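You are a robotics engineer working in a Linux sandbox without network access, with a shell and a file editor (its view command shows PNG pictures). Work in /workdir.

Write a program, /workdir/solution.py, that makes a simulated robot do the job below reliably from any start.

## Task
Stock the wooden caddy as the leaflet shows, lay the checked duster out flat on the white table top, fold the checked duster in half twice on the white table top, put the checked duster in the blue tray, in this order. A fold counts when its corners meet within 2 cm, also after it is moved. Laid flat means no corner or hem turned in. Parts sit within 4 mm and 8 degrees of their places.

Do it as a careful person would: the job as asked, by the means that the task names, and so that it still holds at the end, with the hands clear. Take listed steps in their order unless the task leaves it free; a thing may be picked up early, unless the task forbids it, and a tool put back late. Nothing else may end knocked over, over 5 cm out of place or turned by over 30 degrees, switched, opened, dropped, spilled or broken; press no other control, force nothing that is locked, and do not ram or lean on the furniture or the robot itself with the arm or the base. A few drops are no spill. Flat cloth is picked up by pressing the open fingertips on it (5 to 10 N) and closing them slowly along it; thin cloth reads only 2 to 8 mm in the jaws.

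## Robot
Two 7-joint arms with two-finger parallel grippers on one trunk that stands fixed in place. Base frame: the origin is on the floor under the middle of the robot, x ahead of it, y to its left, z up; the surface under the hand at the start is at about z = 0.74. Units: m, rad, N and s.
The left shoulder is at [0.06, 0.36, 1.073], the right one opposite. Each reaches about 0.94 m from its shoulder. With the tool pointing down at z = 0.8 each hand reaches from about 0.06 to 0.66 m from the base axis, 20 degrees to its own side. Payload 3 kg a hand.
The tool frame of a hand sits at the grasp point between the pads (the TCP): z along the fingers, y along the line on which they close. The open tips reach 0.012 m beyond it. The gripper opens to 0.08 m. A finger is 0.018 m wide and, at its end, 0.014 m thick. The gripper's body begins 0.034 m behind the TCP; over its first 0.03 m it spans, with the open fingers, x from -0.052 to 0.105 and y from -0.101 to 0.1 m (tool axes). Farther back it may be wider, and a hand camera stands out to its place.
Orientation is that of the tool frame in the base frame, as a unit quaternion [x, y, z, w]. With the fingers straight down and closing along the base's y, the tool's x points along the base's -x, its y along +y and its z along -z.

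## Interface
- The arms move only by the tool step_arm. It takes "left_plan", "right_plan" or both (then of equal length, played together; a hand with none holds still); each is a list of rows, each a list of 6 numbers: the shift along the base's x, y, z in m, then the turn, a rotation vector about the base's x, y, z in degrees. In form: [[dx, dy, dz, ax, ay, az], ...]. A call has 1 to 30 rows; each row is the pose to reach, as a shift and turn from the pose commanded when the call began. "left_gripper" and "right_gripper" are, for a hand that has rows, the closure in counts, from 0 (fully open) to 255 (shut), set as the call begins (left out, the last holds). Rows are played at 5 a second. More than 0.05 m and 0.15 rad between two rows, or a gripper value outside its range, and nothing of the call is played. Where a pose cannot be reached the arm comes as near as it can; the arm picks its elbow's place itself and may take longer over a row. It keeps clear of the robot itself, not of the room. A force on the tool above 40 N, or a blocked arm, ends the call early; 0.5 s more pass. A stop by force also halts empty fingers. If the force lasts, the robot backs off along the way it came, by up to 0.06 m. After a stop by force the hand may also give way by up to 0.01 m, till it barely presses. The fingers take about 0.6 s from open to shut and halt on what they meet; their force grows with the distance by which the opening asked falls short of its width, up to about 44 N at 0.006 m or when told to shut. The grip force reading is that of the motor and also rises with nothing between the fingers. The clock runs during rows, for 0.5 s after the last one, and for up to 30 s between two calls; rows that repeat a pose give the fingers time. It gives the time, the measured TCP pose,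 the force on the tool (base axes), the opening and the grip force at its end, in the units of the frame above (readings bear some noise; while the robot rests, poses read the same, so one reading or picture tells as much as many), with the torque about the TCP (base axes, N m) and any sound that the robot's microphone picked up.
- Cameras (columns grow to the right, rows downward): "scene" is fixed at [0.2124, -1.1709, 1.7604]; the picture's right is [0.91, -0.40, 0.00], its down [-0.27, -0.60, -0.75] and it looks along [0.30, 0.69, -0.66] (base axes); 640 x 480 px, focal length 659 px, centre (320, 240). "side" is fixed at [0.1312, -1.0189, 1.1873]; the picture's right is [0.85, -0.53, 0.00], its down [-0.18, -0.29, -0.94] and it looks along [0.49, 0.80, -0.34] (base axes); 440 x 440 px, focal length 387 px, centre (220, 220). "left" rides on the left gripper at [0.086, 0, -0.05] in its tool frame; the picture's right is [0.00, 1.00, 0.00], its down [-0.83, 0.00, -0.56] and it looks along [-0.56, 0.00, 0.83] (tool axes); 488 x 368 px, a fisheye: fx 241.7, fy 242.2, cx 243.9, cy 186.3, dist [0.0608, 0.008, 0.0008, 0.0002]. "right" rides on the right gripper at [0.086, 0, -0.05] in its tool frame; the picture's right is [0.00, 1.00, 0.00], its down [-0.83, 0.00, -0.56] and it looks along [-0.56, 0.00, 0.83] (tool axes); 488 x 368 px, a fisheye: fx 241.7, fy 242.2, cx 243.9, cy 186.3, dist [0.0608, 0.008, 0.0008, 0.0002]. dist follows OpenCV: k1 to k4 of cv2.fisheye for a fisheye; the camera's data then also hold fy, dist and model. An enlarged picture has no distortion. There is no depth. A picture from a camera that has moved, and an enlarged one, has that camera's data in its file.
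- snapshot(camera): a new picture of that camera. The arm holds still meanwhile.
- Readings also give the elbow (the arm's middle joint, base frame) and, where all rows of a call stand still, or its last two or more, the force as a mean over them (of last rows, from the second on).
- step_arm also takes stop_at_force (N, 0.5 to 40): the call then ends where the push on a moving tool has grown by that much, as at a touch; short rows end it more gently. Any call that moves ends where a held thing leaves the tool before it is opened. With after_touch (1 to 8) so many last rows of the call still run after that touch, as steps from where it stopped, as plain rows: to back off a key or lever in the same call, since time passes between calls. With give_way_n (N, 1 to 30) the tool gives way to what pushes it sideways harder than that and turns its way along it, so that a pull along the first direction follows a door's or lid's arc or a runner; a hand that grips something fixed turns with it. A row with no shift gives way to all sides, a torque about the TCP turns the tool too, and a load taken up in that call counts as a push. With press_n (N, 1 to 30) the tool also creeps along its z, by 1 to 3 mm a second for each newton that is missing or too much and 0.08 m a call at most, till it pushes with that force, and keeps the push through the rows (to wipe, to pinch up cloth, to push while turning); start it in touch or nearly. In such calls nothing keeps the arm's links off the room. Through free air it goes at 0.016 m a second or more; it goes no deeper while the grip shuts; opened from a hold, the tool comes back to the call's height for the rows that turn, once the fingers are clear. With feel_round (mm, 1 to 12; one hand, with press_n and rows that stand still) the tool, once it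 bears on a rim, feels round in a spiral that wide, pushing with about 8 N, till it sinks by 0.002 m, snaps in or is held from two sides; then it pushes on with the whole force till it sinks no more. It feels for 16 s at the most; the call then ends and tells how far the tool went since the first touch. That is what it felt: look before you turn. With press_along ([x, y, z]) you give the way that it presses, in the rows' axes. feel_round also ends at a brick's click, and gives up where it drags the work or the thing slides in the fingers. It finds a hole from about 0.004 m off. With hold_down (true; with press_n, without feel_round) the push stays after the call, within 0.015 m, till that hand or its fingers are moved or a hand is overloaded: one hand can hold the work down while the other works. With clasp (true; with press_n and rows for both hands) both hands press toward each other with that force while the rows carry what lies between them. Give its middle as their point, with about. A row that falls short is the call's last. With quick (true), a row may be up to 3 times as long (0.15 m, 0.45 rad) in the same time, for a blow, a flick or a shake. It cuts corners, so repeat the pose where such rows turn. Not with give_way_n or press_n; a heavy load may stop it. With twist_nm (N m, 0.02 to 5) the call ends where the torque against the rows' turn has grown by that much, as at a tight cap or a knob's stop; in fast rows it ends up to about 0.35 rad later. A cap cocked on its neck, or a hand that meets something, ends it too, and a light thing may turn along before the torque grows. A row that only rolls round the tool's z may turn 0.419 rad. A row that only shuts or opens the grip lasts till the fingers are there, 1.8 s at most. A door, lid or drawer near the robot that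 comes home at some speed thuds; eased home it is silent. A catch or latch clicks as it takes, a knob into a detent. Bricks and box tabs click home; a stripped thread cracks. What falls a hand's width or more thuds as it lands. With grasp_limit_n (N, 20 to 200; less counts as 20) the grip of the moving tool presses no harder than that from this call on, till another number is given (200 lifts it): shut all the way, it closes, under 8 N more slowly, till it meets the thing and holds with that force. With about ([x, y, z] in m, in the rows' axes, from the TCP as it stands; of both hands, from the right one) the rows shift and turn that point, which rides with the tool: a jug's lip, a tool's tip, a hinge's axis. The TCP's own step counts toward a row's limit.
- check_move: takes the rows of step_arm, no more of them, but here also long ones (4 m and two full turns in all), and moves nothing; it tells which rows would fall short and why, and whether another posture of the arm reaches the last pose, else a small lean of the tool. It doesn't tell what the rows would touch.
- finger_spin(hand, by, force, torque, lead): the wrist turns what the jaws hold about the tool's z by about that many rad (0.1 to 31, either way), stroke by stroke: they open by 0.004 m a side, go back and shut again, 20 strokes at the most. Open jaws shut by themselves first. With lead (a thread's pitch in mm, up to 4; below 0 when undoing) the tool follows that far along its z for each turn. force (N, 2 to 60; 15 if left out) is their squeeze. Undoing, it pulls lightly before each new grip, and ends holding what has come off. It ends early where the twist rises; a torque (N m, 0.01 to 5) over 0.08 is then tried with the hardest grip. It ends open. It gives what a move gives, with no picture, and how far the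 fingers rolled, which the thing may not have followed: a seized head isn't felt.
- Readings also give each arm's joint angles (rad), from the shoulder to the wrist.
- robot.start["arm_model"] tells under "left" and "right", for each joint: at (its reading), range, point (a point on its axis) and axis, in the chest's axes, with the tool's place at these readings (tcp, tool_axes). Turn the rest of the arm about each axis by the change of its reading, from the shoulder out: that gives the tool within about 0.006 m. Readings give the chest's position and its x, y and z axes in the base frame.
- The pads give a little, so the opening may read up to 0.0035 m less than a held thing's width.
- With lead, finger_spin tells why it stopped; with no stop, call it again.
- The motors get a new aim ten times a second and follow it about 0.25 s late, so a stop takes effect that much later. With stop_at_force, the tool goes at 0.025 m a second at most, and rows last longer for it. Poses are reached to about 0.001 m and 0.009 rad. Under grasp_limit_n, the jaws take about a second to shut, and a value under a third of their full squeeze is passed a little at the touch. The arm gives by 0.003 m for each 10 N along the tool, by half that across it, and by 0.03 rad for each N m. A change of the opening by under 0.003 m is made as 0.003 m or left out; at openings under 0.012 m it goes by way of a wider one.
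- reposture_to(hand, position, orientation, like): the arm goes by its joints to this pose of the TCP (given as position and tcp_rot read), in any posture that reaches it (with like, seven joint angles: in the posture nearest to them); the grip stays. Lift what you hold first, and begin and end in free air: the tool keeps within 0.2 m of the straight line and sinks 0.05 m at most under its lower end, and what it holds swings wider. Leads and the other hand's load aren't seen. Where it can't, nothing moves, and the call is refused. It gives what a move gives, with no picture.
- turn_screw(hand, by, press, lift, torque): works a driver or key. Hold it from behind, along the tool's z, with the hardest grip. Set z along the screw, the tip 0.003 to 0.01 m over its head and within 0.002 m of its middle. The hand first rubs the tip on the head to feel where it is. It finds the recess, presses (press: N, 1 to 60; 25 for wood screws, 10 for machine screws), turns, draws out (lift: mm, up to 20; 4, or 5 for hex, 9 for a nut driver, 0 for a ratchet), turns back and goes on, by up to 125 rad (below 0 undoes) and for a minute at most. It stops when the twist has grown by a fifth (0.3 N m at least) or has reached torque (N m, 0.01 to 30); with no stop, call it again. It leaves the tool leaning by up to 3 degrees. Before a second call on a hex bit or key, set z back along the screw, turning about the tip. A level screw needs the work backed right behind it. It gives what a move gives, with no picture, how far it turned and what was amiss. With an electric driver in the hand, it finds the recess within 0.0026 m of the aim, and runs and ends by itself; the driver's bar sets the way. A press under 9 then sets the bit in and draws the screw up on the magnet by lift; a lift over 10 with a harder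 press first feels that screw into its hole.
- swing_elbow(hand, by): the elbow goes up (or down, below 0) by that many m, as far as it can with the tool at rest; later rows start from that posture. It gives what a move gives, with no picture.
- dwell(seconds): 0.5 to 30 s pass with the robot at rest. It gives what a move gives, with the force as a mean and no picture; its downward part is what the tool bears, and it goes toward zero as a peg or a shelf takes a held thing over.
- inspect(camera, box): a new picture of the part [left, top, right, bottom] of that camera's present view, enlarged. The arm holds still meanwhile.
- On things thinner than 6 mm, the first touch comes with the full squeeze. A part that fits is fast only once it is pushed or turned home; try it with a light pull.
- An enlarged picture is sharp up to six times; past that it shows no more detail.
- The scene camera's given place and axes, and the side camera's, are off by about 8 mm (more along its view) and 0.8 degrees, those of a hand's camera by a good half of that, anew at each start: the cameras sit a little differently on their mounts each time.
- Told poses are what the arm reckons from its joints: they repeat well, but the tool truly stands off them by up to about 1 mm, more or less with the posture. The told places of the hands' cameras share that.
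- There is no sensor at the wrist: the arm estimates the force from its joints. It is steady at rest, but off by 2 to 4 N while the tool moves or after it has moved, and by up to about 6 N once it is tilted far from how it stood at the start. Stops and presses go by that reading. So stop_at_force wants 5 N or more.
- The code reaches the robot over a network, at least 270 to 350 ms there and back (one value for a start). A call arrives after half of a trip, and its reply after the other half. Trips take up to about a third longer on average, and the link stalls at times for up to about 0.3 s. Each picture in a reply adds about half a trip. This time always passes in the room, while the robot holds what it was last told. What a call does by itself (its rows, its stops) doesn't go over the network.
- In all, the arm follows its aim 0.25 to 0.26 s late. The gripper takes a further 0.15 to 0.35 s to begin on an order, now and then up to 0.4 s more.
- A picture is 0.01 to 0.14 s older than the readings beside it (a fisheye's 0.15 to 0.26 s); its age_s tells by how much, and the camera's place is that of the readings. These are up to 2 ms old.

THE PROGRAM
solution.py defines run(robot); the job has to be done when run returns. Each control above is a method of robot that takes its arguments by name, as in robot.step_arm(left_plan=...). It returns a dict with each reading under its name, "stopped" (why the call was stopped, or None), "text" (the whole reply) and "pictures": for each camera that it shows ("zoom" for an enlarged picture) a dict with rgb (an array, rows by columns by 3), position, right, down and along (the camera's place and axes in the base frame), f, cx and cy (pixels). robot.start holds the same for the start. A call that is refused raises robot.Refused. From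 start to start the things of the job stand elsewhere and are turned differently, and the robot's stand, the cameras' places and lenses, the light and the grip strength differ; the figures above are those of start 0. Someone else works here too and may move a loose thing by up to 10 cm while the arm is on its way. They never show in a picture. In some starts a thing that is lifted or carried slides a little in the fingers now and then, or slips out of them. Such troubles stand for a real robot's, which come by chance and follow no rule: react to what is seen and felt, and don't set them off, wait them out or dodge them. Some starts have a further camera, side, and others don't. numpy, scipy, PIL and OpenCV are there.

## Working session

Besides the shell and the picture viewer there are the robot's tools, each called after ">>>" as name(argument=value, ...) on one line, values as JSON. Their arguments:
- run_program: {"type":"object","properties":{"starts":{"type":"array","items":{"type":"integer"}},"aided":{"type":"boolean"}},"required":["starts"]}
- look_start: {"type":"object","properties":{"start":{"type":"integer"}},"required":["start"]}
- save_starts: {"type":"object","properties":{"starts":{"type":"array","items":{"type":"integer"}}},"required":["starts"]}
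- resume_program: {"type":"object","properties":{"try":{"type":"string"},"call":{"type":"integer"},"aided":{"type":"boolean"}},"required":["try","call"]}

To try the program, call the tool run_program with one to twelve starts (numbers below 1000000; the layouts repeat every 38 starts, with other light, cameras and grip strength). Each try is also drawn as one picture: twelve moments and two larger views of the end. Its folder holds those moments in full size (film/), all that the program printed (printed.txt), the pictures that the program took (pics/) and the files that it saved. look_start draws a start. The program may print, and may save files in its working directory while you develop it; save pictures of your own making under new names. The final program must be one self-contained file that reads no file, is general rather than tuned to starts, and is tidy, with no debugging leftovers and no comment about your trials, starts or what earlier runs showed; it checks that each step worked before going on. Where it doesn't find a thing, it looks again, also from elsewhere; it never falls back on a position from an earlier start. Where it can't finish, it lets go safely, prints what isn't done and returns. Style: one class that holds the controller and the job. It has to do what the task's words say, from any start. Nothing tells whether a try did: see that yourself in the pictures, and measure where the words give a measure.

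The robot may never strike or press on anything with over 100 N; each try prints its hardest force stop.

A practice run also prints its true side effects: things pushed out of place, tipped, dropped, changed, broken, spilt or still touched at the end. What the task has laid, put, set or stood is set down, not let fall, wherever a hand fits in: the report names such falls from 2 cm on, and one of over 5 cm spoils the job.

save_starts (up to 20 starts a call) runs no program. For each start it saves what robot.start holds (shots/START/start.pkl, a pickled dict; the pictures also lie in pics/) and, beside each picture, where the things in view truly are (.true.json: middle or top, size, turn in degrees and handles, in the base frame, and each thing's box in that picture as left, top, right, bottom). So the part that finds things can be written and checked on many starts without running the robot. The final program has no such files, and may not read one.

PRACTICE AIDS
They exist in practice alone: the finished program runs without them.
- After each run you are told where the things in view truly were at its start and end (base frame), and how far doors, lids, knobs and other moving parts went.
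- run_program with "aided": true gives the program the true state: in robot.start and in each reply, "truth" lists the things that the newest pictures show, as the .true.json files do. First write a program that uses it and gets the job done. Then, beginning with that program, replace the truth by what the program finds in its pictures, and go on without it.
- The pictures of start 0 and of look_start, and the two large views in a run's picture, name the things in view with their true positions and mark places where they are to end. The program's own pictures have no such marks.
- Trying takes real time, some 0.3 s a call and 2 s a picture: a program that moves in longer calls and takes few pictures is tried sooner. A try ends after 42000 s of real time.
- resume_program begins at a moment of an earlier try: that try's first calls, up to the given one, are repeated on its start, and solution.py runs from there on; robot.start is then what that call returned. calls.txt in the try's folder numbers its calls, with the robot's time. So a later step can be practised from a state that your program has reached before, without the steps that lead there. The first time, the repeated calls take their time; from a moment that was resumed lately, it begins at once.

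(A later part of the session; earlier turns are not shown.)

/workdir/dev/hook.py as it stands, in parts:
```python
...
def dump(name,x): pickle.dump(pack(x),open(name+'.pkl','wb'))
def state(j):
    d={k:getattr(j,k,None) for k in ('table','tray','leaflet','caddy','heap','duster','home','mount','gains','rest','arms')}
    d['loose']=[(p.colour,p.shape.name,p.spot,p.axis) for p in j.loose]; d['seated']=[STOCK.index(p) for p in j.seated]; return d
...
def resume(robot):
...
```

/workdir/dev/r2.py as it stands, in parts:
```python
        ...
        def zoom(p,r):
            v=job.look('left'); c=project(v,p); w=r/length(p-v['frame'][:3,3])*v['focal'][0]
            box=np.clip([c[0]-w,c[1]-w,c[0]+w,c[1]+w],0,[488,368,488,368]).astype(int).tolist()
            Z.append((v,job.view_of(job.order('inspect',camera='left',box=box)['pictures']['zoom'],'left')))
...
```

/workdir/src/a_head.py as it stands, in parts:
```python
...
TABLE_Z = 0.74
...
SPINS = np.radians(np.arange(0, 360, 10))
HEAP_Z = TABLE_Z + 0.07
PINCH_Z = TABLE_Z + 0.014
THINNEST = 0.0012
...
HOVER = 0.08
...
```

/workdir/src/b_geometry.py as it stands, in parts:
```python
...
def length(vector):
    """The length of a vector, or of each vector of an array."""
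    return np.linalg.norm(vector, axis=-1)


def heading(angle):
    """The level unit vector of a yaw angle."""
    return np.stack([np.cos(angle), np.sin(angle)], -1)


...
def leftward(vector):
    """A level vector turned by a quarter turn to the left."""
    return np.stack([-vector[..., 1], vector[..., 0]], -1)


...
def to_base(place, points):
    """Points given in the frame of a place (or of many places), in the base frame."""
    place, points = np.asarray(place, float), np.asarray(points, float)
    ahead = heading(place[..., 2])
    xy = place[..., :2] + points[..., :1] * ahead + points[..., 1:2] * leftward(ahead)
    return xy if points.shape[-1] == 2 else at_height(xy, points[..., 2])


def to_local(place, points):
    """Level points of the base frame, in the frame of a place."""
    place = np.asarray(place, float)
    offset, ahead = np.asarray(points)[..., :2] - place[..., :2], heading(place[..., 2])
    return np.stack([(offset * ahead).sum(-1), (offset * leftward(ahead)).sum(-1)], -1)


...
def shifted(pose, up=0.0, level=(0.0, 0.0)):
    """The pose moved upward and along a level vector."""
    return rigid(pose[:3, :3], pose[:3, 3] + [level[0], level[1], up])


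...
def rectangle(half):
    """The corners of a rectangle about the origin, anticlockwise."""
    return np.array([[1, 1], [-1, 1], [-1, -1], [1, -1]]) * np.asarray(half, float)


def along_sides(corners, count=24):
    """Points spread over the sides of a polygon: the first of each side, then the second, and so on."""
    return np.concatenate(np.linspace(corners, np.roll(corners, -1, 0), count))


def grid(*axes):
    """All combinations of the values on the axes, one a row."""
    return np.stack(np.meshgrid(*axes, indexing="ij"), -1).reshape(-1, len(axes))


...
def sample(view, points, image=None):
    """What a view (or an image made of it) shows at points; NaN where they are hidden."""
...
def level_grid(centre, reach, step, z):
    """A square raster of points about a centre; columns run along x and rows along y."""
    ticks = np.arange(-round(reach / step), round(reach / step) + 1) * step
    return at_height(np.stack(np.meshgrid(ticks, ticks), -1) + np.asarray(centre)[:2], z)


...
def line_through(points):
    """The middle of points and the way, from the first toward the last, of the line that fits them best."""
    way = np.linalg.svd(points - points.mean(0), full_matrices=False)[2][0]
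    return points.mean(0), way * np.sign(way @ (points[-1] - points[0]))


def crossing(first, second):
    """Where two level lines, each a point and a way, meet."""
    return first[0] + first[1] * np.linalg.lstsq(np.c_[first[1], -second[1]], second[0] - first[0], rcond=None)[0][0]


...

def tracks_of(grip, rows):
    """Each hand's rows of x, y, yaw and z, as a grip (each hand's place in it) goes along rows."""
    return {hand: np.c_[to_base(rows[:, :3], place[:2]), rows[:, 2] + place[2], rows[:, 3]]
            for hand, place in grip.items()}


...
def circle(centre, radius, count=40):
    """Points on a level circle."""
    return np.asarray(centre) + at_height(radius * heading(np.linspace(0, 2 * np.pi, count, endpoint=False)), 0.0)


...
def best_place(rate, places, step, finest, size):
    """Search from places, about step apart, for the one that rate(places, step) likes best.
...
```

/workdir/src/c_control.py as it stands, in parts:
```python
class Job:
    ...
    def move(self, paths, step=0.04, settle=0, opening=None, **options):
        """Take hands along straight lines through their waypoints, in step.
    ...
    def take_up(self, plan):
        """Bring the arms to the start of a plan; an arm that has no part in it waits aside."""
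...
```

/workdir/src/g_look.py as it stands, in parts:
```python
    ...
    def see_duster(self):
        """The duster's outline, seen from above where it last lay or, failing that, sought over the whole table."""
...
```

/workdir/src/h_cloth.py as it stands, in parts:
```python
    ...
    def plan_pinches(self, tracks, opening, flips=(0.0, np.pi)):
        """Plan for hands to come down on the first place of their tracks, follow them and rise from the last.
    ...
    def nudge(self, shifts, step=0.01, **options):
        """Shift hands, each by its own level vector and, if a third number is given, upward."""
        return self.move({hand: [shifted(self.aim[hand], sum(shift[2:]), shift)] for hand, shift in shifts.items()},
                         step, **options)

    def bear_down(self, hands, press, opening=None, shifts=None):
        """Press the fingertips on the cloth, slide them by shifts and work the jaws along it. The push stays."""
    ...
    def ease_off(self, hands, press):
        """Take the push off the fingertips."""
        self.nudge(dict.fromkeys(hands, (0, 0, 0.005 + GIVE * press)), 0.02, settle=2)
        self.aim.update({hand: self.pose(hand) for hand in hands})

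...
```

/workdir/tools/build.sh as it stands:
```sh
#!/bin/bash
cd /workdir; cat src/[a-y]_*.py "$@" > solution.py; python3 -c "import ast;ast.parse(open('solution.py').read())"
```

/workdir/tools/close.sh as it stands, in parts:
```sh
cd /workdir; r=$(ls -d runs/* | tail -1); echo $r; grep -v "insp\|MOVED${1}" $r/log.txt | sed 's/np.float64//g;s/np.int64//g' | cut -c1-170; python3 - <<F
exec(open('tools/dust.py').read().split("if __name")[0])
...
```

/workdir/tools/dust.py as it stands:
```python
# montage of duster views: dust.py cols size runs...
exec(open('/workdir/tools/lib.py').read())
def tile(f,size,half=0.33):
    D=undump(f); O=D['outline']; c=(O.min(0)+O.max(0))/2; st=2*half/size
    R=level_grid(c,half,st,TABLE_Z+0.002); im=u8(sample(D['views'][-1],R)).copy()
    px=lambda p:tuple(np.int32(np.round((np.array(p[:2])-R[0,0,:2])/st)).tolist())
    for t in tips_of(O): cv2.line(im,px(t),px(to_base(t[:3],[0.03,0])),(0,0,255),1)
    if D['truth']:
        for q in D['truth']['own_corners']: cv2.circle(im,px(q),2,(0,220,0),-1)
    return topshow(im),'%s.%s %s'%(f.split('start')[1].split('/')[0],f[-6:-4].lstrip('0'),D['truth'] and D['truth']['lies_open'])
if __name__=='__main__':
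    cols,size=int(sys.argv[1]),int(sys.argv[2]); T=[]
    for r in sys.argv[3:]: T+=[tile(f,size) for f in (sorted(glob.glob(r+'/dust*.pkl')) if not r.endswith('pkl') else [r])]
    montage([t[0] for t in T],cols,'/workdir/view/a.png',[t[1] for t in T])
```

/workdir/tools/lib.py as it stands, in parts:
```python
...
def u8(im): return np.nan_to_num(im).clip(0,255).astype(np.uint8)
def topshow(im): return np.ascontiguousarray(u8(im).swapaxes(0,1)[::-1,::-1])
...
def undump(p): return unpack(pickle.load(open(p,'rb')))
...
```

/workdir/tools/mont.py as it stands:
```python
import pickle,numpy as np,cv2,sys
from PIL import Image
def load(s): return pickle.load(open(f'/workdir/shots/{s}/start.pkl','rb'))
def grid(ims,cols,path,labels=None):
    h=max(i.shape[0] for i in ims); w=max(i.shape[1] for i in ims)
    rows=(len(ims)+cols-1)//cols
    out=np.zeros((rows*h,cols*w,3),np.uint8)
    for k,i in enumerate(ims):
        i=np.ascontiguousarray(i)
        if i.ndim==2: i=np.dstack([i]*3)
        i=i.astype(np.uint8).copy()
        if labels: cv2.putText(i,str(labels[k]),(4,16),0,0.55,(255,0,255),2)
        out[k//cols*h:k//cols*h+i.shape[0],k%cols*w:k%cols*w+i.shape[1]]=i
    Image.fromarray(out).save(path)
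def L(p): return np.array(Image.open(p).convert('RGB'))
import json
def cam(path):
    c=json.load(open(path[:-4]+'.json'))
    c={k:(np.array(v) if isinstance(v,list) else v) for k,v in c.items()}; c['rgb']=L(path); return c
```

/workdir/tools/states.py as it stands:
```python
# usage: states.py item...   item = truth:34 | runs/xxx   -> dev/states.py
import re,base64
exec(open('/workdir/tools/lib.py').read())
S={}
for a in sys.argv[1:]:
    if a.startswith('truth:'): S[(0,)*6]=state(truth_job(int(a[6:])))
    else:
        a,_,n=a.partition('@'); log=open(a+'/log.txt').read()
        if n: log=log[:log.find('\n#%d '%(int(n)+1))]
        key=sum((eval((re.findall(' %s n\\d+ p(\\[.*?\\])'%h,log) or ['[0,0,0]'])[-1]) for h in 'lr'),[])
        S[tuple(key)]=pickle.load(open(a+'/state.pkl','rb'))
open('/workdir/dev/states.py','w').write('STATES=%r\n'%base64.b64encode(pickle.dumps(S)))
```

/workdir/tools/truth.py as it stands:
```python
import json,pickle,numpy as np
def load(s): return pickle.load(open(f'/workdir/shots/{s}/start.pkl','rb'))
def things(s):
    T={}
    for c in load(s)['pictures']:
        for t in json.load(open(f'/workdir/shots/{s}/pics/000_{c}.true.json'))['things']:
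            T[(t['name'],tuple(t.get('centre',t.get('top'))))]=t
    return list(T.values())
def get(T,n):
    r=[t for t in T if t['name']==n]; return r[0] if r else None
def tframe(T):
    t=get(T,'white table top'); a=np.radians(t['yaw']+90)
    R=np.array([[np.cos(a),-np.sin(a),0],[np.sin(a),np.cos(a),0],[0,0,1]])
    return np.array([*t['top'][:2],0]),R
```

```bash
cd /workdir && cat src/f_stock.py; cat dev/r3.py; cat tools/lib.py; ls runs
```

```text
    # ------------------------------------------------------------ stocking the caddy

    def plan_handling(self, hand, held, parts, spins, without=None, gaps=(0.0,)):
        """Plan the way straight down from carrying height to where a part rests as one of parts.

        held is the part's pose in the tool frame, spins are the turns about its axis to choose from.
        Where the hand does not fit, the way may end short by one of gaps.
        """
        choices = []
        for part in parts:
            lift = max(CARRY_Z - hull_of(part, 0.0)[:, 2].min(), 0.05)
            for spin, short in grid(spins, gaps):
                low = pose_of(part) @ upright((0, 0, 0), spin) @ np.linalg.inv(held)
                if low[2, 2] < -0.5:
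                    choices.append((150 * short + 3 * abs(low[2, 1]),
                                    [shifted(low, up) for up in (lift, short + 0.03, short)]))
        obstacles = [*self.obstacles(without), block(self.table, TABLE_HALF, TABLE_Z - 0.001)]
        return self.plan({hand: choices}, 2 * part.shape.radius + JAW_PLAY, 0.002, obstacles) if choices else None

    def plan_seating(self, hand, held, step):
        """Plan the way of a held part down into its seat."""
        gaps = (0.0, 0.006, 0.011, 0.015) if step.shape is ROLL else (0.0, 0.005)
        return self.plan_handling(hand, held, [step._replace(spot=to_base(self.caddy, step.spot))], SPINS, gaps=gaps)

    def plan_standing(self, hand, held, step):
        """Plan the way of a held part down to stand on a free spot."""
        return self.plan_handling(hand, held, [step._replace(spot=self.free_spot())], SPINS, gaps=(0.0, 0.017))

    def plan_laying(self, hand, held, step):
        """Plan the way of a held part down to lie on a free spot, end on to the table's edge."""
        middle = self.free_spot() + [0, 0, step.shape.radius]
        parts = [step._replace(spot=middle - axis * step.shape.height / 2, axis=axis)
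                 for axis in circle([0, 0, 0], 1, 24) if axis[:2] @ heading(self.table[2]) < -0.9]
        return self.plan_handling(hand, held, parts, (0.0, np.pi))

    def free_spot(self):
        """A spot of the table with room about it, in easy reach of both hands."""
        spots = self.on_table(np.arange(-0.26, 0.1, 0.02), np.arange(-0.5, 0.6, 0.02), [0.0])[:, :2]
        inland = 0.7 * (TABLE_HALF - np.abs(to_local(self.table, spots))).min(1)
        room = np.min([inland, *(side_gap(obstacle, spots) for obstacle in self.obstacles())], 0)
        strain = sum(np.maximum(np.abs(length(spots - self.arms[hand]["points"][0, :2]) - 0.55) - 0.1, 0) for hand in HANDS)
        return at_height(spots[np.argmax(np.minimum(room, 0.15) - 0.3 * strain)], TABLE_Z)

    def plan_pick(self, part, step):
        """Plan to take a part so that it can be seated or, failing that, be set down for a better grip.

        Gives the plan, the part's pose in the tool frame, and the planner for putting it down.
        """
        shape, grips, picks = part.shape, [], {}
        if stands(part):
            ends = (self.plan_seating, self.plan_standing)
            for lean in (0.0, 0.25, -0.25, 0.38, 0.5, -0.5, 0.62, -0.62, 0.75):
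                grips.append((2 * abs(lean), tool_pose([0, 0, shape.grip], 0.0, (lean, 0.0))))
        else:
            ends = (self.plan_standing, self.plan_laying)
            for lean in np.outer([0.0, 0.3, 0.6, 0.7, 0.8, 1.57, 2.35, 2.45, 2.55], [1, -1]).ravel()[1:]:
                along = shape.height / 2 + 0.6 * np.cos(lean) * (shape.grip - shape.height / 2)
                grips.append((abs(abs(lean) - np.arccos(np.clip(part.axis[2], -1, 1))),
                              tool_pose([0, 0, along], 0.0, (lean, 0.0))))
        versions = [part, flipped(part)] if shape.bore and not stands(part) else [part]
        for end in ends:
            best, least = None, np.inf
            for key, ((cost, grip), hand) in enumerate(itertools.product(grips, HANDS)):
                cost, held = cost + length(part.spot[:2] - self.arms[hand]["points"][0, :2]), np.linalg.inv(grip)
                if cost < least and key not in picks:
                    picks[key] = self.plan_handling(hand, held, versions, SPINS, without=part)
                put = cost < least and picks[key] and end(hand, held, step)
                if put and cost + picks[key][hand]["cost"] + put[hand]["cost"] < least:
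                    best, least = (picks[key], held, end), cost + picks[key][hand]["cost"] + put[hand]["cost"]
            if best:
                return best
        raise RuntimeError("no hand can get at it")

    def locate(self, step, mishap):
        """A loose part of the sort that a step needs. After a mishap it is sought about that spot first."""
        known = [part for part in self.loose if part[:2] == step[:2]]
        if known and mishap is None:
            return min(known, key=lambda part: (stands(part), length(part.spot - self.free_spot())))
        for offset in (None, 0.0, 0.06, -0.06) if mishap is not None else (0.0, 0.06, -0.06):
            if offset is None:
                views = [view for view in [self.look_at(mishap, 0.3, slant=0.2)] if view is not None]
                for view in views:
                    self.follow_caddy(view)
            else:
                views = self.survey(offset)
                self.take_stock(views)
                self.loose = [part for part in self.loose if part[:2] != step[:2]]
            for spot in self.stray_spots(views, step.colour) if views else ():
                part = self.examine(step, spot)
                if part is not None:
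                    self.loose = [other for other in self.loose if length(middle_of(other) - middle_of(part)) > 0.03]
                    self.loose.append(part)
                    self.find_parts(views)
                    return part
        raise RuntimeError("it was not found")

    def holds(self, hand, shape):
        """Whether the jaws stand as wide as a part."""
        return abs(self.opening(hand) - 2 * shape.radius + 0.003) < 0.0065

    def pick_part(self, part, plan, held, sure=False):
        """Take up a part as planned. Gives its pose in the tool frame, or None if it seems to have been moved."""
        (hand, way), = plan.items()
        self.take_up(plan)
        if not sure:
            self.find_parts([self.look(hand)])
        shifts = [now.spot - part.spot for now in self.loose if now[:2] == part[:2]]
        if not shifts or length(shifts).min() > 0.005:
            return None
        top, near, low = (shifted(pose, level=min(shifts, key=length)) for pose in way["path"])
        self.move({hand: [top, near]}, opening=2 * part.shape.radius + JAW_PLAY)
        self.loose = [other for other in self.loose if length(middle_of(other) - middle_of(part)) > 0.012]
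        if self.move({hand: [low]}, step=0.005, stop_at_force=8):
            raise RuntimeError("the fingers met something on the way down")
        self.set_jaws([hand], 0.0, grasp_limit_n=30)
        if not self.holds(hand, part.shape):
            self.release(hand, part.shape)
            raise RuntimeError("the fingers did not close on it")
        held = np.linalg.inv(self.pose(hand)) @ low @ held
        held[1, 3] = 0.0
        shell = [circle([0, 0, up], part.shape.radius - 0.007, 8) for up in (0.007, part.shape.height - 0.007)]
        self.load[hand] = np.insert(transform(held, np.vstack(shell)), 3, 0.009, 1)
        self.move({hand: [near, top]}, step=0.025)
        return held

    def follow_caddy(self, view):
        """The caddy's exact pose in a view that shows it, also if it has been moved; else None."""
        pose = self.fit_caddy(view)
        if pose is None:
            nearby = self.caddy + grid(*[np.arange(-0.12, 0.13, 0.015)] * 2, np.arange(-0.75, 0.8, 0.15))
            pose = self.fit_caddy(view) if self.find_caddy([view], nearby) else None
        return pose

    def held_pose(self, view, shape, held):
        """The pose of a held part in the tool frame, as the camera of that hand sees it; it may have slid."""
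        whole, expected = dict(view, image=view["whole"]), view["tool"] @ held
        steady, share = self.fit_part(whole, shape, expected, (0.002, 0.002, 0, 0, 0, 0))
        slid, slid_share = self.fit_part(whole, shape, expected, (0.004, 0.002, 0.004, 0, 0.1, 0), (14, 10, 6, 4, 2))
        print("  held", (np.linalg.inv(expected) @ steady)[:2, 3] * 1000, round(share, 2), (np.linalg.inv(expected) @ slid)[:3, 3] * 1000, np.degrees(slid[:2, 2]), round(slid_share, 2))
        return np.linalg.inv(view["tool"]) @ (slid if slid_share > max(share + 0.25, 0.55) else steady)

    def insert(self, hand, held, seat, mouth, short):
        """Lower a held part through the mouth of its seat, feeling for it if need be. Tells whether it went in."""
        for _ in range(3):
            miss = at_height(seat, mouth + 0.004) - (self.pose(hand) @ held)[:3, 3]
            if length(miss[:2]) < 0.001 and abs(miss[2]) < 0.003:
                break
            self.move({hand: [shifted(self.aim[hand], up, miss) for up in (0.0, miss[2])]}, 0.025, settle=1)
        for again in (False, True):
            if again and (self.pose(hand) @ held)[2, 3] > mouth - 0.003:
                self.move({hand: [self.aim[hand]]}, settle=2, press_n=8, feel_round=4, press_along=[0, 0, -1])
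            sink = (self.pose(hand) @ held)[2, 3] - seat[2] - short
            self.move({hand: [shifted(self.aim[hand], -sink)]}, 0.005, stop_at_force=7 + 7 * again)
            print("  left", ((self.pose(hand) @ held)[:3, 3] - seat) * 1000, short)
            if (self.pose(hand) @ held)[2, 3] < seat[2] + short + 0.005:
                return True
        return False

    def carry(self, hand, shape, plan):
        """Carry a held part to the start of a plan."""
        if plan is None:
            raise RuntimeError("the hand cannot put it there")
        self.take_up(plan)
        if not self.holds(hand, shape):
            raise RuntimeError("it slipped from the fingers")

    def seat_part(self, hand, held, step):
        """Set a held part in its seat, let go, and see that it sits there."""
        for _ in range(4):
            plan, planned = self.plan_seating(hand, held, step), to_base(self.caddy, step.spot)
            self.carry(hand, step.shape, plan)
            view, before = self.look(hand), held
            self.note_held(view, held, step)
            caddy, held = self.follow_caddy(view), self.held_pose(view, step.shape, held)
            if caddy is None:
                self.take_stock(self.survey())
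            elif length(transform(caddy, step.spot) - planned) < 0.008 and length(turn_between(before, held)) < 0.07:
                top, _, low = plan[hand]["path"]
                short = max((low @ before)[2, 3] - step.spot[2], 0.0)
                if self.insert(hand, held, transform(caddy, step.spot), step.shape.mouth, short):
                    break
                self.move({hand: [shifted(self.aim[hand], top[2, 3] - self.aim[hand][2, 3])]}, 0.02)
        else:
            raise RuntimeError("it would not go into its seat")
        self.release(hand, step.shape)
        if not self.sits(self.look(hand), step):
            raise RuntimeError("it does not sit in its place")

    def sits(self, view, step):
        """Whether a view shows the top of a step's part just where it belongs."""
        self.follow_caddy(view)
        shape, seat = step.shape, upright(to_base(self.caddy, step.spot))
        strokes = np.vstack([rim([0, 0, shape.height], radius) for radius in (shape.radius, shape.bore) if radius])
        pose, share = fit_edges(view, strokes, seat, (0.002, 0.002, 0, 0, 0, 0))
        face = transform(pose, circle([0, 0, shape.height], shape.radius - 0.004))
        filled = np.nan_to_num(sample(view, face, tint(view["whole"], step.colour))).mean()
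        print("  sits", (pose - seat)[:2, 3] * 1000, share, filled)
        return share > 0.28 and filled > 0.7 and length((pose - seat)[:2, 3]) < 0.0035

    def set_down(self, hand, held, step, planner):
        """Set a held part down on the table, where the planner finds room."""
        plan = planner(hand, held, step)
        self.carry(hand, step.shape, plan)
        _, near, low = plan[hand]["path"]
        self.move({hand: [near, shifted(low, 0.012)]}, 0.025)
        self.move({hand: [shifted(low, -0.002)]}, 0.004, stop_at_force=6)
        self.release(hand, step.shape)
        rest = low @ held
        self.loose.append(step._replace(spot=rest[:3, 3], axis=rest[:3, 2]))

    def release(self, hand, shape):
        """Let go of a part and rise clear of it."""
        self.set_jaws([hand], 2 * shape.radius + JAW_PLAY)
        self.load[hand] = np.empty((0, 4))
        self.rise(hand)

    def rise(self, hand):
        """Take a hand straight up till it is over all the things on the table."""
        if self.aim[hand][2, 3] < CARRY_Z + 0.03:
            self.move({hand: [shifted(self.aim[hand], CARRY_Z + 0.04 - self.aim[hand][2, 3])]}, 0.03)

    def stock_part(self, step):
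        """Bring a part into its seat: regrip it where need be, and seek it again after a mishap."""
        mishap, doubted = None, np.zeros(3)
        for _ in range(12):
            part, hand = self.locate(step, mishap), None
            if part.axis[2] > 0.99 and length(part.spot - to_base(self.caddy, step.spot)) < 0.004:
                self.loose = [other for other in self.loose if other is not part]
                break
            plan, held, end = self.plan_pick(part, step)
            (hand,), mishap = plan, None
            print("  plan", hand, end.__name__, np.degrees(np.arccos(-held[2, 2])))
            try:
                held = self.pick_part(part, plan, held, sure=length(part.spot - doubted) < 0.005)
                if held is None:
                    doubted = part.spot
                    self.loose = [other for other in self.loose if length(other.spot - part.spot) > 0.003]
                    mishap = part.spot if self.missing(*step[:2]) > 0 else None
                elif step.shape is POT and stands(part) and self.opening(hand) < 2 * POT.rims[0][0] + 0.0005:
                    self.turn_over(hand, part)
                elif end == self.plan_seating:
                    self.seat_part(hand, held, step)
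                    break
                else:
                    self.set_down(hand, held, step, end)
            except RuntimeError as trouble:
                print(f"Trouble with the {step.colour} {step.shape.name}: {trouble}")
                self.note_trouble(step)
                if len(self.load[hand]) and self.holds(hand, step.shape):
                    self.rise(hand)
                    self.set_down(hand, held, step, self.plan_standing if end == self.plan_seating else end)
                else:
                    self.load[hand], mishap = np.empty((0, 4)), self.aim[hand][:3, 3]
                    self.rise(hand)
                    self.set_jaws([hand], FULL_OPEN)
        else:
            raise RuntimeError("it kept going astray")
        self.seated.append(step)

    def turn_over(self, hand, part):
        """Put back a pot whose slim end has shown that it stands on its lid, so that it can be turned."""
        self.move({hand: [shifted(self.aim[hand], TABLE_Z + POT.grip + 0.012 - self.aim[hand][2, 3])]}, 0.025)
        self.move({hand: [shifted(self.aim[hand], -0.014)]}, 0.004, stop_at_force=6)
        self.release(hand, POT)
        self.loose.append(flipped(part))

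def run(robot):
    job=setup(robot)
    try:
        job.get_bearings(); print(job.table,job.leaflet,job.caddy,job.marks)
        for step in STOCK:
            print('=====',step[0],step[1][0]); job.marks=[]
            print('RESULT',job.stock_part(step))
        job.saved['end']=job.look_at(job.caddy[:2],0.25)
    except Exception: traceback.print_exc(file=sys.stdout)
    dump("state",state(job)); dump("slid",job.saved.get("slid")); return
    job.saved.update(table=job.table,caddy=job.caddy,tray=job.tray,leaflet=job.leaflet); dump('saved',job.saved)
import sys,glob,types,pickle,time; sys.path.insert(0,'/workdir/tools')
import numpy as np, cv2
import truth as TR
from mont import grid as montage, L
np.set_printoptions(precision=4,suppress=True,linewidth=170)
exec(''.join(open(f).read() for f in sorted(glob.glob('/workdir/src/[a-y]_*.py'))))
def job(s):
    return Job(types.SimpleNamespace(start=TR.load(s)))
def start_views(j): return [j.view_of(p,c) for c,p in j.robot.start['pictures'].items()]
def u8(im): return np.nan_to_num(im).clip(0,255).astype(np.uint8)
def topshow(im): return np.ascontiguousarray(u8(im).swapaxes(0,1)[::-1,::-1])
def unpack(x):
    if isinstance(x,dict): return {k:(v.astype(np.float32) if k in('image','whole') else unpack(v)) for k,v in x.items()}
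    if isinstance(x,(list,tuple)): return [unpack(v) for v in x]
    return x
def undump(p): return unpack(pickle.load(open(p,'rb')))
class Fake:
    """kinematic stand-in for the robot"""
    class Refused(Exception): pass
    def __init__(s,n): s.start=TR.load(n); s.job=None; s.n=0
    def put(s,h,q):
        T=s.job.flange(h,q[None])[0]; return {h+'_position':T[:3,3],h+'_tcp_rot':Rotation.from_matrix(T[:3,:3]).as_quat(),h+'_joint angles':q,'stopped':None,'text':''}
    def reposture_to(s,hand,like,**k): s.n+=1; return s.put(hand,np.array(like))
    def snapshot(s,camera): return {'pictures':{camera:s.start['pictures'][camera]}}
    def step_arm(s,**a):
        r={}
        for h in HANDS:
            if h+'_plan' in a:
                q=s.job.joints(h)[None]; T=s.job.aim[h]
                for row in a[h+'_plan']:
                    q,ok=s.job.solve(h,q,rigid(Rotation.from_rotvec(row[3:],degrees=True).as_matrix()@T[:3,:3],T[:3,3]+row[:3])[None],3)
                r.update(s.put(h,q[0]))
                if h+'_gripper' in a: r[h+'_gripper_width']=max(0.003,0.08*(1-a[h+'_gripper']/255))
        return r
def fake(n):
    r=Fake(n); r.job=Job(r); return r.job

def recal(j,S,more=()):
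    for h in HANDS:
        V,c=S[h]; j.mount[h]=np.eye(4)
        for v in V: j.remount(v)
        j.fit_mount(h,V,j.track_features(V,c))
    for v in [*S['survey'],*more]: j.remount(v)

def truth_job(s):
    j=fake(s); T=TR.things(s); V=start_views(j)
    def pl(n):
        t=TR.get(T,n); return np.array([*t.get('centre',t.get('top'))[:2],np.radians(t['yaw']+90)])
    j.table=pl('white table top'); j.tray=pl('tray'); j.find_leaflet(V)
    for h in HANDS: j.park(h)
    j.caddy=pl('wooden caddy')
    for t in T:
        for sh in (SPOOL,POT,ROLL):
            if sh.name in t['name']: j.loose.append(Part(t['name'].split()[0],sh,at_height(t['centre'],TABLE_Z)))
    j.T=T
    return j
exec(open('/workdir/dev/hook.py').read())
003_start0
004_start0
005_start20
005_start5
006_start1
006_start14
006_start21
006_start4
006_start7
006_start8
007_start35
007_start9
008_start13
009_start13
009_start2
009_start21
009_start34
010_start34
011_start34
012_start34
013_start34
014_start34
015_start34
016_start34
017_start0
017_start10
017_start18
017_start27
017_start35
017_start9
018_start0
018_start149
018_start18
019_start0
019_start18
019_start6
020_start0
020_start1
020_start2
020_start3
020_start4
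020_start5
020_start6
020_start7
020_start8
020_start9
021_start1
021_start2
021_start7
021_start8
022_start1
022_start2
022_start7
022_start8
023_start0
023_start12
023_start18
023_start3
023_start33
023_start6
024_start34
025_start34
026_start34
027_start34
028_start34
029_start34
030_start34
031_start34
032_start34
033_start34
034_start34
035_start34
036_start34
037_start34
038_start34
039_start34
040_start0
041_start0
042_start0
043_start0
044_start0
045_start0
046_start0
047_start0
048_start0
```

```bash
cd /workdir && grep -v "insp\|MOVED" runs/048_start0/log.txt | sed 's/np.float64//g;s/np.int64//g' | cut -c1-190 | tail -40; python3 tools/dust.py 4 300 runs/042_start0 runs/045_start0 runs/046_start0 runs/047_start0
```

```text
#1 589.7/1 repo  r n0 p[0.5664, -0.1695, 1.1267] f[1.2, -1.6, 0.4] w0.0456 dq 0.05 
#2 589.7/2 snap right  
  DUSTER 1 [[0.734, 0.006], [0.421, -0.012], [0.483, -0.375], [0.721, -0.409]] adj [314. 369. 242. 415.] 0.77 0.84
#3 592.9/4 repo  r n0 p[0.6999, -0.3576, 0.8415] f[0.1, -1.5, 1.6] w0.0456 dq 0.01 
#4 596.7/7 repo  l n0 p[0.7077, -0.0406, 0.8419] f[-2.0, -1.9, 1.5] w0.0456 dq 0.02 
#5 598.7/9 step  l n6 p[0.7077, -0.0408, 0.7625] f[-0.6, -0.4, 0.7] w0.0456 r n6 p[0.6999, -0.357, 0.7621] f[-0.5, -1.2, 0.0] w0.0456  
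#6 600.5/14 step  l n5 p[0.7077, -0.0408, 0.7537] f[0.4, -0.4, 5.6] w0.0456 r n5 p[0.7005, -0.3571, 0.7546] f[-0.7, -0.8, 7.0] w0.0456  press_n 
#7 601.7/20 step  l n2 p[0.7099, -0.0556, 0.7535] f[-1.8, 1.5, 6.2] w0.0456 r n2 p[0.7023, -0.3425, 0.7549] f[-0.3, -2.9, 6.9] w0.0456  press_n 
#8 604.1/33 step  l n1 p[0.7102, -0.0565, 0.7533] f[-1.8, -1.5, 7.7] w0.0022 r n1 p[0.703, -0.3408, 0.7545] f[0.2, 1.7, 8.2] w0.0022  press_n 
    [[0.737, -0.028, 0.741], [0.428, -0.008, 0.741], [0.491, -0.379, 0.762], [0.72, -0.379, 0.741]]
#11 606.6/45 step  l n3 p[0.709, -0.0562, 0.7566] f[-1.2, -1.8, -0.9] w0.0022 r n3 p[0.7011, -0.3418, 0.7594] f[0.3, -0.2, -1.0] w0.0022  
#12 611.4/71 step  l n20 p[0.548, -0.0747, 1.1339] f[0.4, -0.2, 0.6] w0.0022 r n20 p[0.5484, -0.3527, 1.1337] f[-0.3, -0.2, -0.2] w0.0022  
#13 612.9/78 step  l n18 p[0.5476, -0.0693, 1.134] f[-0.9, -3.9, 0.5] w0.0022 r n18 p[0.5488, -0.3582, 1.1331] f[0.9, 2.1, -0.2] w0.0022  stop_at_force stopped in row 3 (left hand): the forc
#14 613.9/84 step  l n1 p[0.5484, -0.0743, 1.1337] f[0.3, -0.1, -0.5] w0.0022 r n1 p[0.549, -0.3533, 1.134] f[0.3, -2.2, -0.4] w0.0022  
  taut 0.2769040628087642 0.5 0.31671003486165683 1.3274762938956162
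  lay 0.59 ['left', 'right'] [ 0.5482 -0.2137  0.      1.134 ] [ 0.7176 -0.1986  0.0449] True [(0), (2)]
#15 620.2/120 step  l n16 p[0.3203, -0.0774, 1.0856] f[-1.7, -1.1, 0.2] w0.0022 r n16 p[0.3327, -0.3552, 1.0865] f[1.2, -1.1, 0.0] w0.0022  
#16 627.2/156 step  l n30 p[0.6358, -0.0628, 0.8147] f[-1.1, -0.7, 0.2] w0.0022 r n30 p[0.6482, -0.3405, 0.815] f[-1.4, -1.1, 0.5] w0.0022  
#17 628.8/164 step  l n4 p[0.7117, -0.0599, 0.8152] f[-0.9, -0.7, 0.5] w0.0022 r n4 p[0.7235, -0.3374, 0.815] f[-0.2, -1.5, 0.4] w0.0022  
#18 630.0/170 step  l n2 p[0.7107, -0.0296, 0.815] f[0.0, -0.6, 0.4] w0.0022 r n2 p[0.7225, -0.3069, 0.8147] f[-0.7, -1.2, 0.4] w0.0022  
#19 632.2/181 step  l n7 p[0.7118, -0.0689, 0.759] f[0.8, 0.1, 1.5] w0.0022 r n7 p[0.7245, -0.3473, 0.8147] f[-0.2, 0.1, 0.9] w0.0022  
#20 634.6/195 step  l n4 p[0.7133, -0.1001, 0.7594] f[-0.5, -0.6, 0.3] w0.0022 r n4 p[0.7259, -0.3822, 0.815] f[-0.3, 1.4, 0.0] w0.0022  
Traceback (most recent call last):
  File "solution.py", line 1960, in run
    job.spread(T,job.plan_stretch(T),0.5); job.see_duster()
    ~~~~~~~~~~^^^^^^^^^^^^^^^^^^^^^^^^^^^
  File "solution.py", line 1807, in spread
    self.land(heading(end[2]))
    ~~~~~~~~~^^^^^^^^^^^^^^^^^
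  File "solution.py", line 1818, in land
    self.nudge(dict.fromkeys(HANDS, 0.035 * inward))
    ~~~~~~~~~~^^^^^^^^^^^^^^^^^^^^^^^^^^^^^^^^^^^^^^
  File "solution.py", line 1637, in nudge
    return self.move({hand: [shifted(self.aim[hand], sum(shift[2:]), shift)] for hand, shift in shifts.items()},
           ~~~~~~~~~^^^^^^^^^^^^^^^^^^^^^^^^^^^^^^^^^^^^^^^^^^^^^^^^^^^^^^^^^^^^^^^^^^^^^^^^^^^^^^^^^^^^^^^^^^^^
  File "solution.py", line 551, in move
    raise RuntimeError(reply["stopped"] or "a pose was out of reach")
RuntimeError: a pose was out of reach
```

View /workdir/view/a.png

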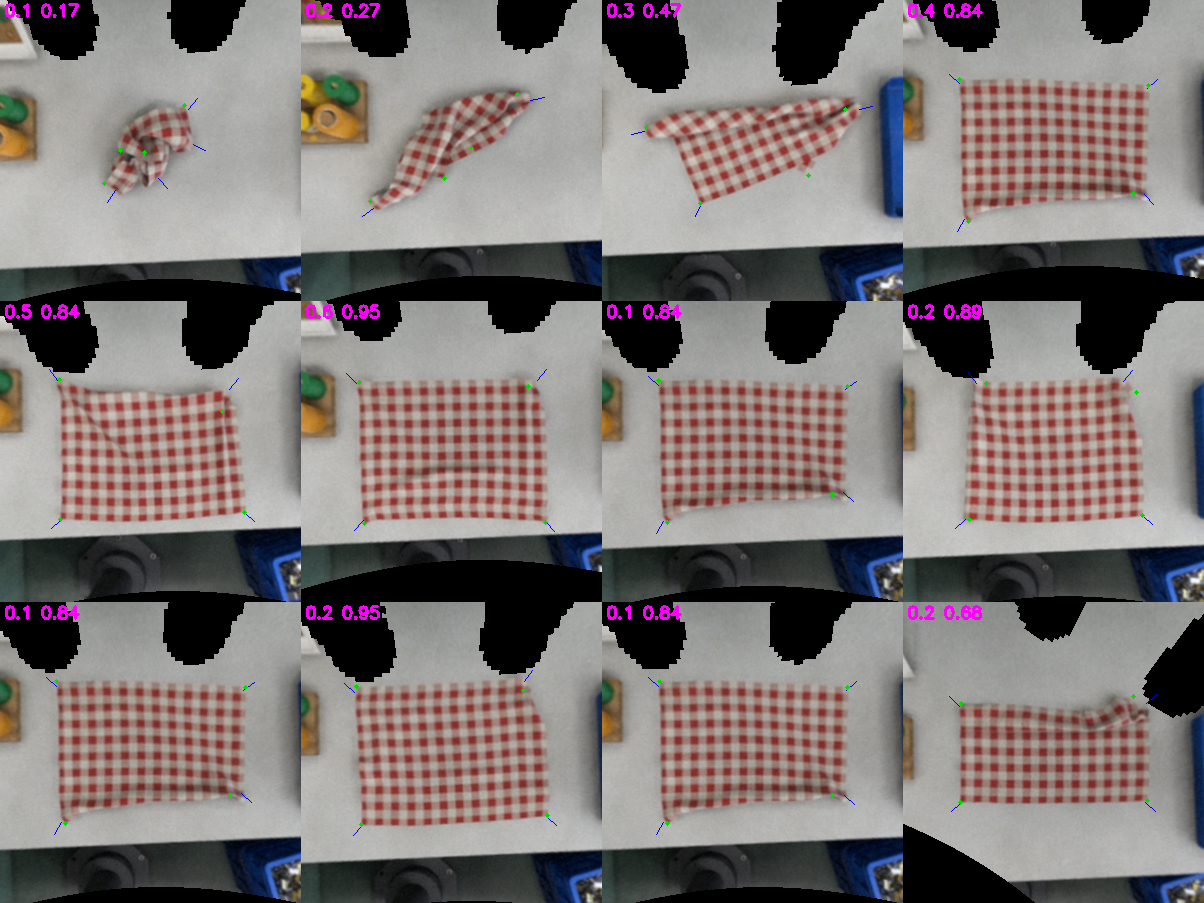

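```bash
cd /workdir && tail -n 1 runs/045_start0/calls.txt && python3 tools/states.py runs/045_start0 && cat > dev/c16.py <<'E'
def slide(job,spots,yaw,shift,op=0.078):
    tr={h:np.array([[*p,yaw,PINCH_Z+0.006],[*(p+shift),yaw,PINCH_Z+0.006]]) for h,p in spots.items()}
    plan=job.plan_pinches(tr,op); job.take_up(plan)
    job.move({hand: [way["path"][0], *(shifted(way["path"][1], up) for up in (0.014, 0.005, 0.0))] for hand, way in plan.items()}, 0.025, opening=op)
    job.bear_down(plan,7,None,dict.fromkeys(plan,shift)); job.ease_off(plan,7); job.nudge(dict.fromkeys(plan,(0,0,HOVER)),0.025)
def run(robot):
    job=resume(robot)
    try:
        O,V=job.see_duster(); c=job.duster; a=heading(job.table[2]); l=leftward(a)
        slide(job,{'left':c+0.14*l},job.table[2]+np.pi/2,0.1*l)
        O,V=job.see_duster(); c=job.duster
        slide(job,{'right':c-0.15*l},job.table[2]+np.pi/2,-0.16*l)
        O,V=job.see_duster(); c=job.duster
        slide(job,{'left':c+0.16*l},job.table[2]+np.pi/2,0.16*l)
        O,V=job.see_duster(); c=job.duster
        slide(job,{'right':c},job.table[2]+np.pi/2,-0.1*l)
        O,V=job.see_duster()
    except Exception: traceback.print_exc(file=sys.stdout)
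    dump('state',state(job))
E
tools/build.sh dev/hook.py dev/states.py dev/c16.py
```

```text
320 650.2 s snapshot
```

>>> resume_program(try="045_start0", call=320, aided=true)

```text
start 0: the program ran to its end; ended at 746 s after 44 calls; force stops 0; side effects: none; picture: runs/049_start0/film.png
truly, at the start (base frame, m): wooden caddy middle [0.66, 0.216, 0.78], turned -86.0 degrees; white sleeving spool middle [0.523, 0.24, 0.762], turned -17.0 degrees; red sleeving spool middle [0.424, 0.304, 0.762], turned -158.0 degrees; yellow sleeving spool middle [0.492, 0.041, 0.762], turned -63.0 degrees; green sleeving spool middle [0.713, 0.41, 0.762], turned 6.0 degrees; blue terminal pot middle [0.446, 0.237, 0.764], turned -117.0 degrees; red terminal pot middle [0.526, 0.165, 0.764], turned -179.0 degrees; yellow terminal pot middle [0.65, 0.507, 0.764], turned 78.0 degrees; amber tape roll middle [0.53, 0.38, 0.749], turned -110.0 degrees; amber tape roll middle [0.468, 0.496, 0.749], turned 65.0 degrees; amber tape roll middle [0.574, 0.499, 0.749], turned 162.0 degrees; checked duster middle [0.627, -0.164, 0.765], its own corners [[0.549, -0.064, 0.743], [0.617, -0.151, 0.741], [0.72, -0.239, 0.741], [0.623, -0.098, 0.775]], 17% lying open; white table top top [0.723, -0.097, 0.74], turned -88.0 degrees; tray top [0.619, -0.489, 0.744], turned -104.0 degrees; blue tray middle [0.619, -0.489, 0.757], turned -104.0 degrees; caddy leaflet middle [0.916, 0.292, 0.873], turned -89.0 degrees
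truly, at the end (base frame, m): wooden caddy middle [0.664, 0.212, 0.78], turned -89.0 degrees; white sleeving spool middle [0.699, 0.304, 0.78], turned -11.0 degrees; red sleeving spool middle [0.699, 0.243, 0.78], turned -161.0 degrees; yellow sleeving spool middle [0.7, 0.181, 0.78], turned -67.0 degrees; green sleeving spool middle [0.7, 0.12, 0.78], turned -27.0 degrees; blue terminal pot middle [0.636, 0.306, 0.77], turned -95.0 degrees; red terminal pot middle [0.636, 0.248, 0.77], turned 171.0 degrees; yellow terminal pot middle [0.636, 0.193, 0.77], turned -13.0 degrees; amber tape roll middle [0.634, 0.123, 0.767], turned -139.0 degrees; amber tape roll middle [0.634, 0.124, 0.786], turned 20.0 degrees; amber tape roll middle [0.635, 0.124, 0.805], turned 122.0 degrees; checked duster middle [0.605, -0.21, 0.741], its own corners [[0.76, -0.007, 0.741], [0.451, -0.007, 0.743], [0.456, -0.412, 0.741], [0.762, -0.408, 0.751]], 97% lying open; white table top top [0.723, -0.097, 0.74], turned -88.0 degrees; tray top [0.596, -0.644, 0.744], turned -88.0 degrees
```

```bash
cd /workdir && r=$(ls -d runs/* | tail -1); grep "DUSTER\|Error\|stopped" $r/log.txt | cut -c1-200; python3 tools/dust.py 5 250 $r
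```

```text
  DUSTER 1 [[0.747, -0.071], [0.447, -0.034], [0.456, -0.413], [0.728, -0.4]] adj [302. 379. 272. 330.] 0.762 0.89
  DUSTER 2 [[0.748, 0.009], [0.442, 0.06], [0.452, -0.32], [0.753, -0.316]] adj [310. 380. 301. 325.] 0.766 0.89
  DUSTER 3 [[0.761, -0.065], [0.451, -0.066], [0.458, -0.475], [0.762, -0.472]] adj [310. 409. 304. 407.] 0.751 0.98
  DUSTER 4 [[0.758, 0.086], [0.445, 0.091], [0.453, -0.318], [0.755, -0.316]] adj [313. 409. 302. 402.] 0.751 0.97
  DUSTER 5 [[0.76, -0.007], [0.451, -0.007], [0.456, -0.412], [0.762, -0.408]] adj [309. 405. 306. 401.] 0.751 0.97
```

View /workdir/view/a.png

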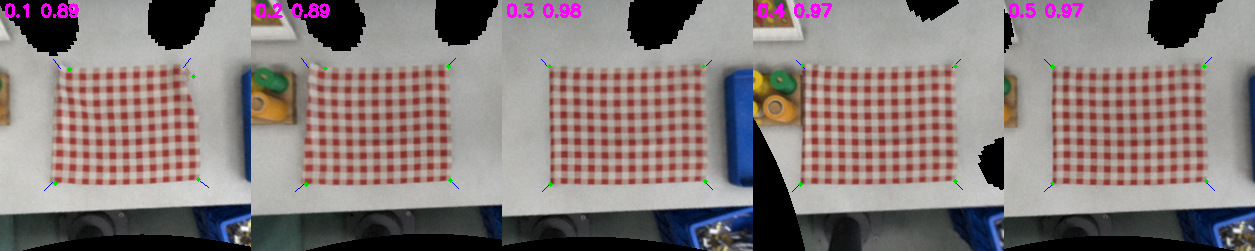

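```bash
cd /workdir && python3 - <<'E'
import re
s=open('src/b_geometry.py').read()
s=s.replace('''def tracks_of(grip, rows):''','''def sheet_fit(outline, half):
    """The place at which a rectangle of these half sides covers an outline and runs along most of it."""
    def rate(places, step):
        beyond = (np.abs(to_local(places[:, None], outline[::4])) - half).max(-1) / (step + 0.004)
        return np.exp(-beyond ** 2) - (beyond > 1)

    offsets = np.linspace(-0.05, 0.05, 11)
    places = grid(offsets, offsets, np.arange(0, np.pi, 0.05)) + [*(outline.min(0) + outline.max(0)) / 2, 0]
    return best_place(rate, places, 0.01, 0.001, length(half))[0]


def corners_of(outline, half):
    """The corners, anticlockwise, at which the four sides of a sheet meet; its first side spans half[0] twice."""
    local = to_local(sheet_fit(outline, half), outline) / half
    sides = [line_through(outline[(local @ way > 0) & (np.abs(local @ leftward(way)) < 0.8 * (local @ way))])
             for way in heading(np.arange(4) * np.pi / 2)]
    return np.array([crossing(sides[k], sides[k - 3]) for k in range(4)])


def shortfall(outline, corners):
    """From points along the sides of a polygon, its very corners apart, the ways to an outline."""
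    ways = outline - along_sides(corners, 30)[4:-4, None]
    return ways[np.arange(len(ways)), length(ways).argmin(1)]


def tracks_of(grip, rows):''')
open('src/b_geometry.py','w').write(s)
s=open('src/a_head.py').read()
s=s.replace("HEAP_Z = TABLE_Z + 0.07\n","\nDUSTER_HALF = np.array([0.207, 0.157])\nHEAP_Z = TABLE_Z + 0.07\n")
open('src/a_head.py','w').write(s)
E
cat > /tmp/t3.py <<'E'
exec(open('/workdir/tools/lib.py').read())
np.set_printoptions(precision=0)
for r in sys.argv[1:]:
  for f in sorted(glob.glob(r+'/dust*.pkl')):
    D=undump(f); O=D['outline']; T=np.array(D['truth']['own_corners'])[:,:2]
    if D['truth']['lies_open']<0.8: continue
    t=time.time(); P=sheet_fit(O,DUSTER_HALF); R=to_base(P,rectangle(DUSTER_HALF)); W=shortfall(O,R); C=corners_of(O,DUSTER_HALF)
    T=T[length(C[:,None]-T).argmin(1)]
    print(f[5:],D['truth']['lies_open'],'area %.2f'%(cv2.contourArea(np.float32(O))/4/DUSTER_HALF.prod()),'short',W[length(W).argmax()]*1000,'%.0f'%(1000*length(shortfall(O,C)).max()),'sides',length(C-np.roll(C,-1,0))*1000,'err',((C-T)*1000).ravel(),'%.1fs'%(time.time()-t))
E
python3 /tmp/t3.py runs/042_start0 runs/04[3-6]_start0 runs/049_start0; python3 -c "
from PIL import Image;import glob
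print(Image.open(sorted(glob.glob('/workdir/runs/048_start0/pics/*zoom.png'))[0]).size)"
```

```text
042_start0/dust04.pkl 0.84 area 0.82 short [66. 29.] 15 sides [386. 242. 424. 286.] err [ 25.  13.  -3.  -8.  -1. -11.  -2.  -2.] 0.3s
042_start0/dust05.pkl 0.84 area 0.84 short [-37.  38.] 16 sides [407. 266. 377. 293.] err [ -9.  -3.  -7.  -4.  33. -21. -24.  -2.] 0.2s
042_start0/dust06.pkl 0.95 area 0.94 short [-10.  18.] 12 sides [408. 305. 403. 295.] err [ 10.   6.   7.  -4.  13. -29.  -5.   2.] 0.2s
043_start0/dust01.pkl 0.84 area 0.82 short [68. 27.] 16 sides [384. 240. 425. 285.] err [ 27.  14.  -2.  -5.  -3. -11.  -2.  -1.] 0.2s
044_start0/dust01.pkl 0.84 area 0.82 short [69. 28.] 16 sides [386. 238. 425. 286.] err [ 25.  13.  -0.  -8.  -3. -11.  -2.  -2.] 0.2s
045_start0/dust01.pkl 0.84 area 0.82 short [69. 29.] 16 sides [384. 240. 425. 286.] err [ 25.  13.  -1.  -7.  -3. -12.  -2.  -2.] 0.2s
045_start0/dust02.pkl 0.89 area 0.86 short [-5. 65.] 12 sides [396. 302. 352. 307.] err [-9. 10. -6. -7. 22.  8. -2. 32.] 0.2s
046_start0/dust01.pkl 0.84 area 0.82 short [69. 29.] 16 sides [384. 240. 425. 286.] err [ 25.  13.  -1.  -7.  -3. -12.  -2.  -2.] 0.2s
046_start0/dust02.pkl 0.95 area 0.94 short [-16.  31.] 18 sides [417. 306. 399. 301.] err [ -7.  -3.  -5.  -9.  24. -27. -12.   4.] 0.2s
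049_start0/dust01.pkl 0.89 area 0.86 short [17. 64.] 12 sides [399. 301. 349. 308.] err [-8. 11. -5. -8. 23.  9. -1. 29.] 0.2s
049_start0/dust02.pkl 0.89 area 0.89 short [ -9. -46.] 5 sides [392. 303. 368. 308.] err [-5. 10. -5. -2. -4.  3. -3. 46.] 0.2s
049_start0/dust03.pkl 0.98 area 0.95 short [-12.   4.] 6 sides [411. 304. 408. 303.] err [ -3.  -2.  -3.  -4.  -3.   2. -10.   2.] 0.2s
049_start0/dust04.pkl 0.97 area 0.93 short [  3. -26.] 9 sides [414. 300. 381. 307.] err [ -3.   3.  -3.  -2.  -5.   5. -11. -16.] 0.2s
049_start0/dust05.pkl 0.97 area 0.95 short [  4. -16.] 6 sides [408. 313. 399. 304.] err [-4. -0. -7. -3. -0.  4. -9.  2.] 0.2s
(488, 488)
```

```bash
cd /workdir && cat > tools/outl.py <<'E'
exec(open('/workdir/tools/lib.py').read())
T=[];N=[];size=int(sys.argv[2])
for f in sys.argv[3:]:
    D=undump(f); O=D['outline']; c=(O.min(0)+O.max(0))/2; half=np.ptp(O,axis=0).max()/2+0.03; st=2*half/size
    R=level_grid(c,half,st,TABLE_Z+0.002); im=u8(sample(D['views'][-1],R)).copy()
    px=lambda p:np.int32(np.round((np.array(p)[...,:2]-R[0,0,:2])/st))
    cv2.polylines(im,[px(O)],True,(0,0,255),1)
    for q in D['truth']['own_corners'] if D['truth'] else (): cv2.circle(im,tuple(px(q).tolist()),2,(0,220,0),-1)
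    T.append(topshow(im)); N.append(f.split('start')[1].replace('/dust','.')[:-4])
montage(T,int(sys.argv[1]),'/workdir/view/a.png',N)
E
python3 tools/outl.py 2 500 runs/049_start0/dust0[35].pkl
```

```text
(no output)
```

View /workdir/view/a.png

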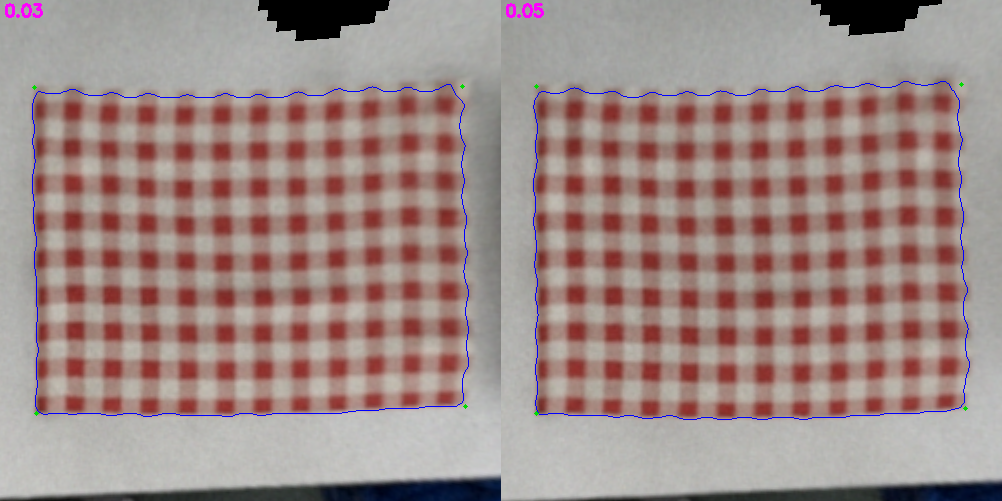

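```bash
cd /workdir && grep -n "heap" src/*.py | head -20; grep -h "MOVED" runs/02[0-3]*/log.txt | awk '{print $2,$3,$4}' | sort | uniq -c | sort -rn | head -20; grep -h "MOVED \(wooden\|blue tray\|checked\|caddy\)" runs/0[012][0-3,7-9]*/log.txt | grep -v checked | head -8 | cut -c1-150
```

```text
src/c_control.py:14:        self.table = self.tray = self.leaflet = self.caddy = self.heap = self.duster = None
src/c_control.py:258:        """The cheapest of each hand's (cost, waypoints) choices that the arms can follow together.
src/d_see.py:231:        self.find_heap(views)
src/e_parts.py:12:                *([] if self.heap is None else [self.heap])]
src/e_parts.py:54:    def find_heap(self, views):
src/e_parts.py:66:            self.heap = block([*middle, np.radians(turn)], np.array(sides) / 2 - 0.03, HEAP_Z, 0.035)
src/e_parts.py:81:        if colour in ("red", "white") and self.heap is not None:
src/e_parts.py:82:            hulls.append(hull_of_block(self.heap))
     14 red terminal pot
     14 blue terminal pot
     12 yellow terminal pot
     11 white sleeving spool
      8 red sleeving spool
      5 yellow sleeving spool
      3 green sleeving spool
```

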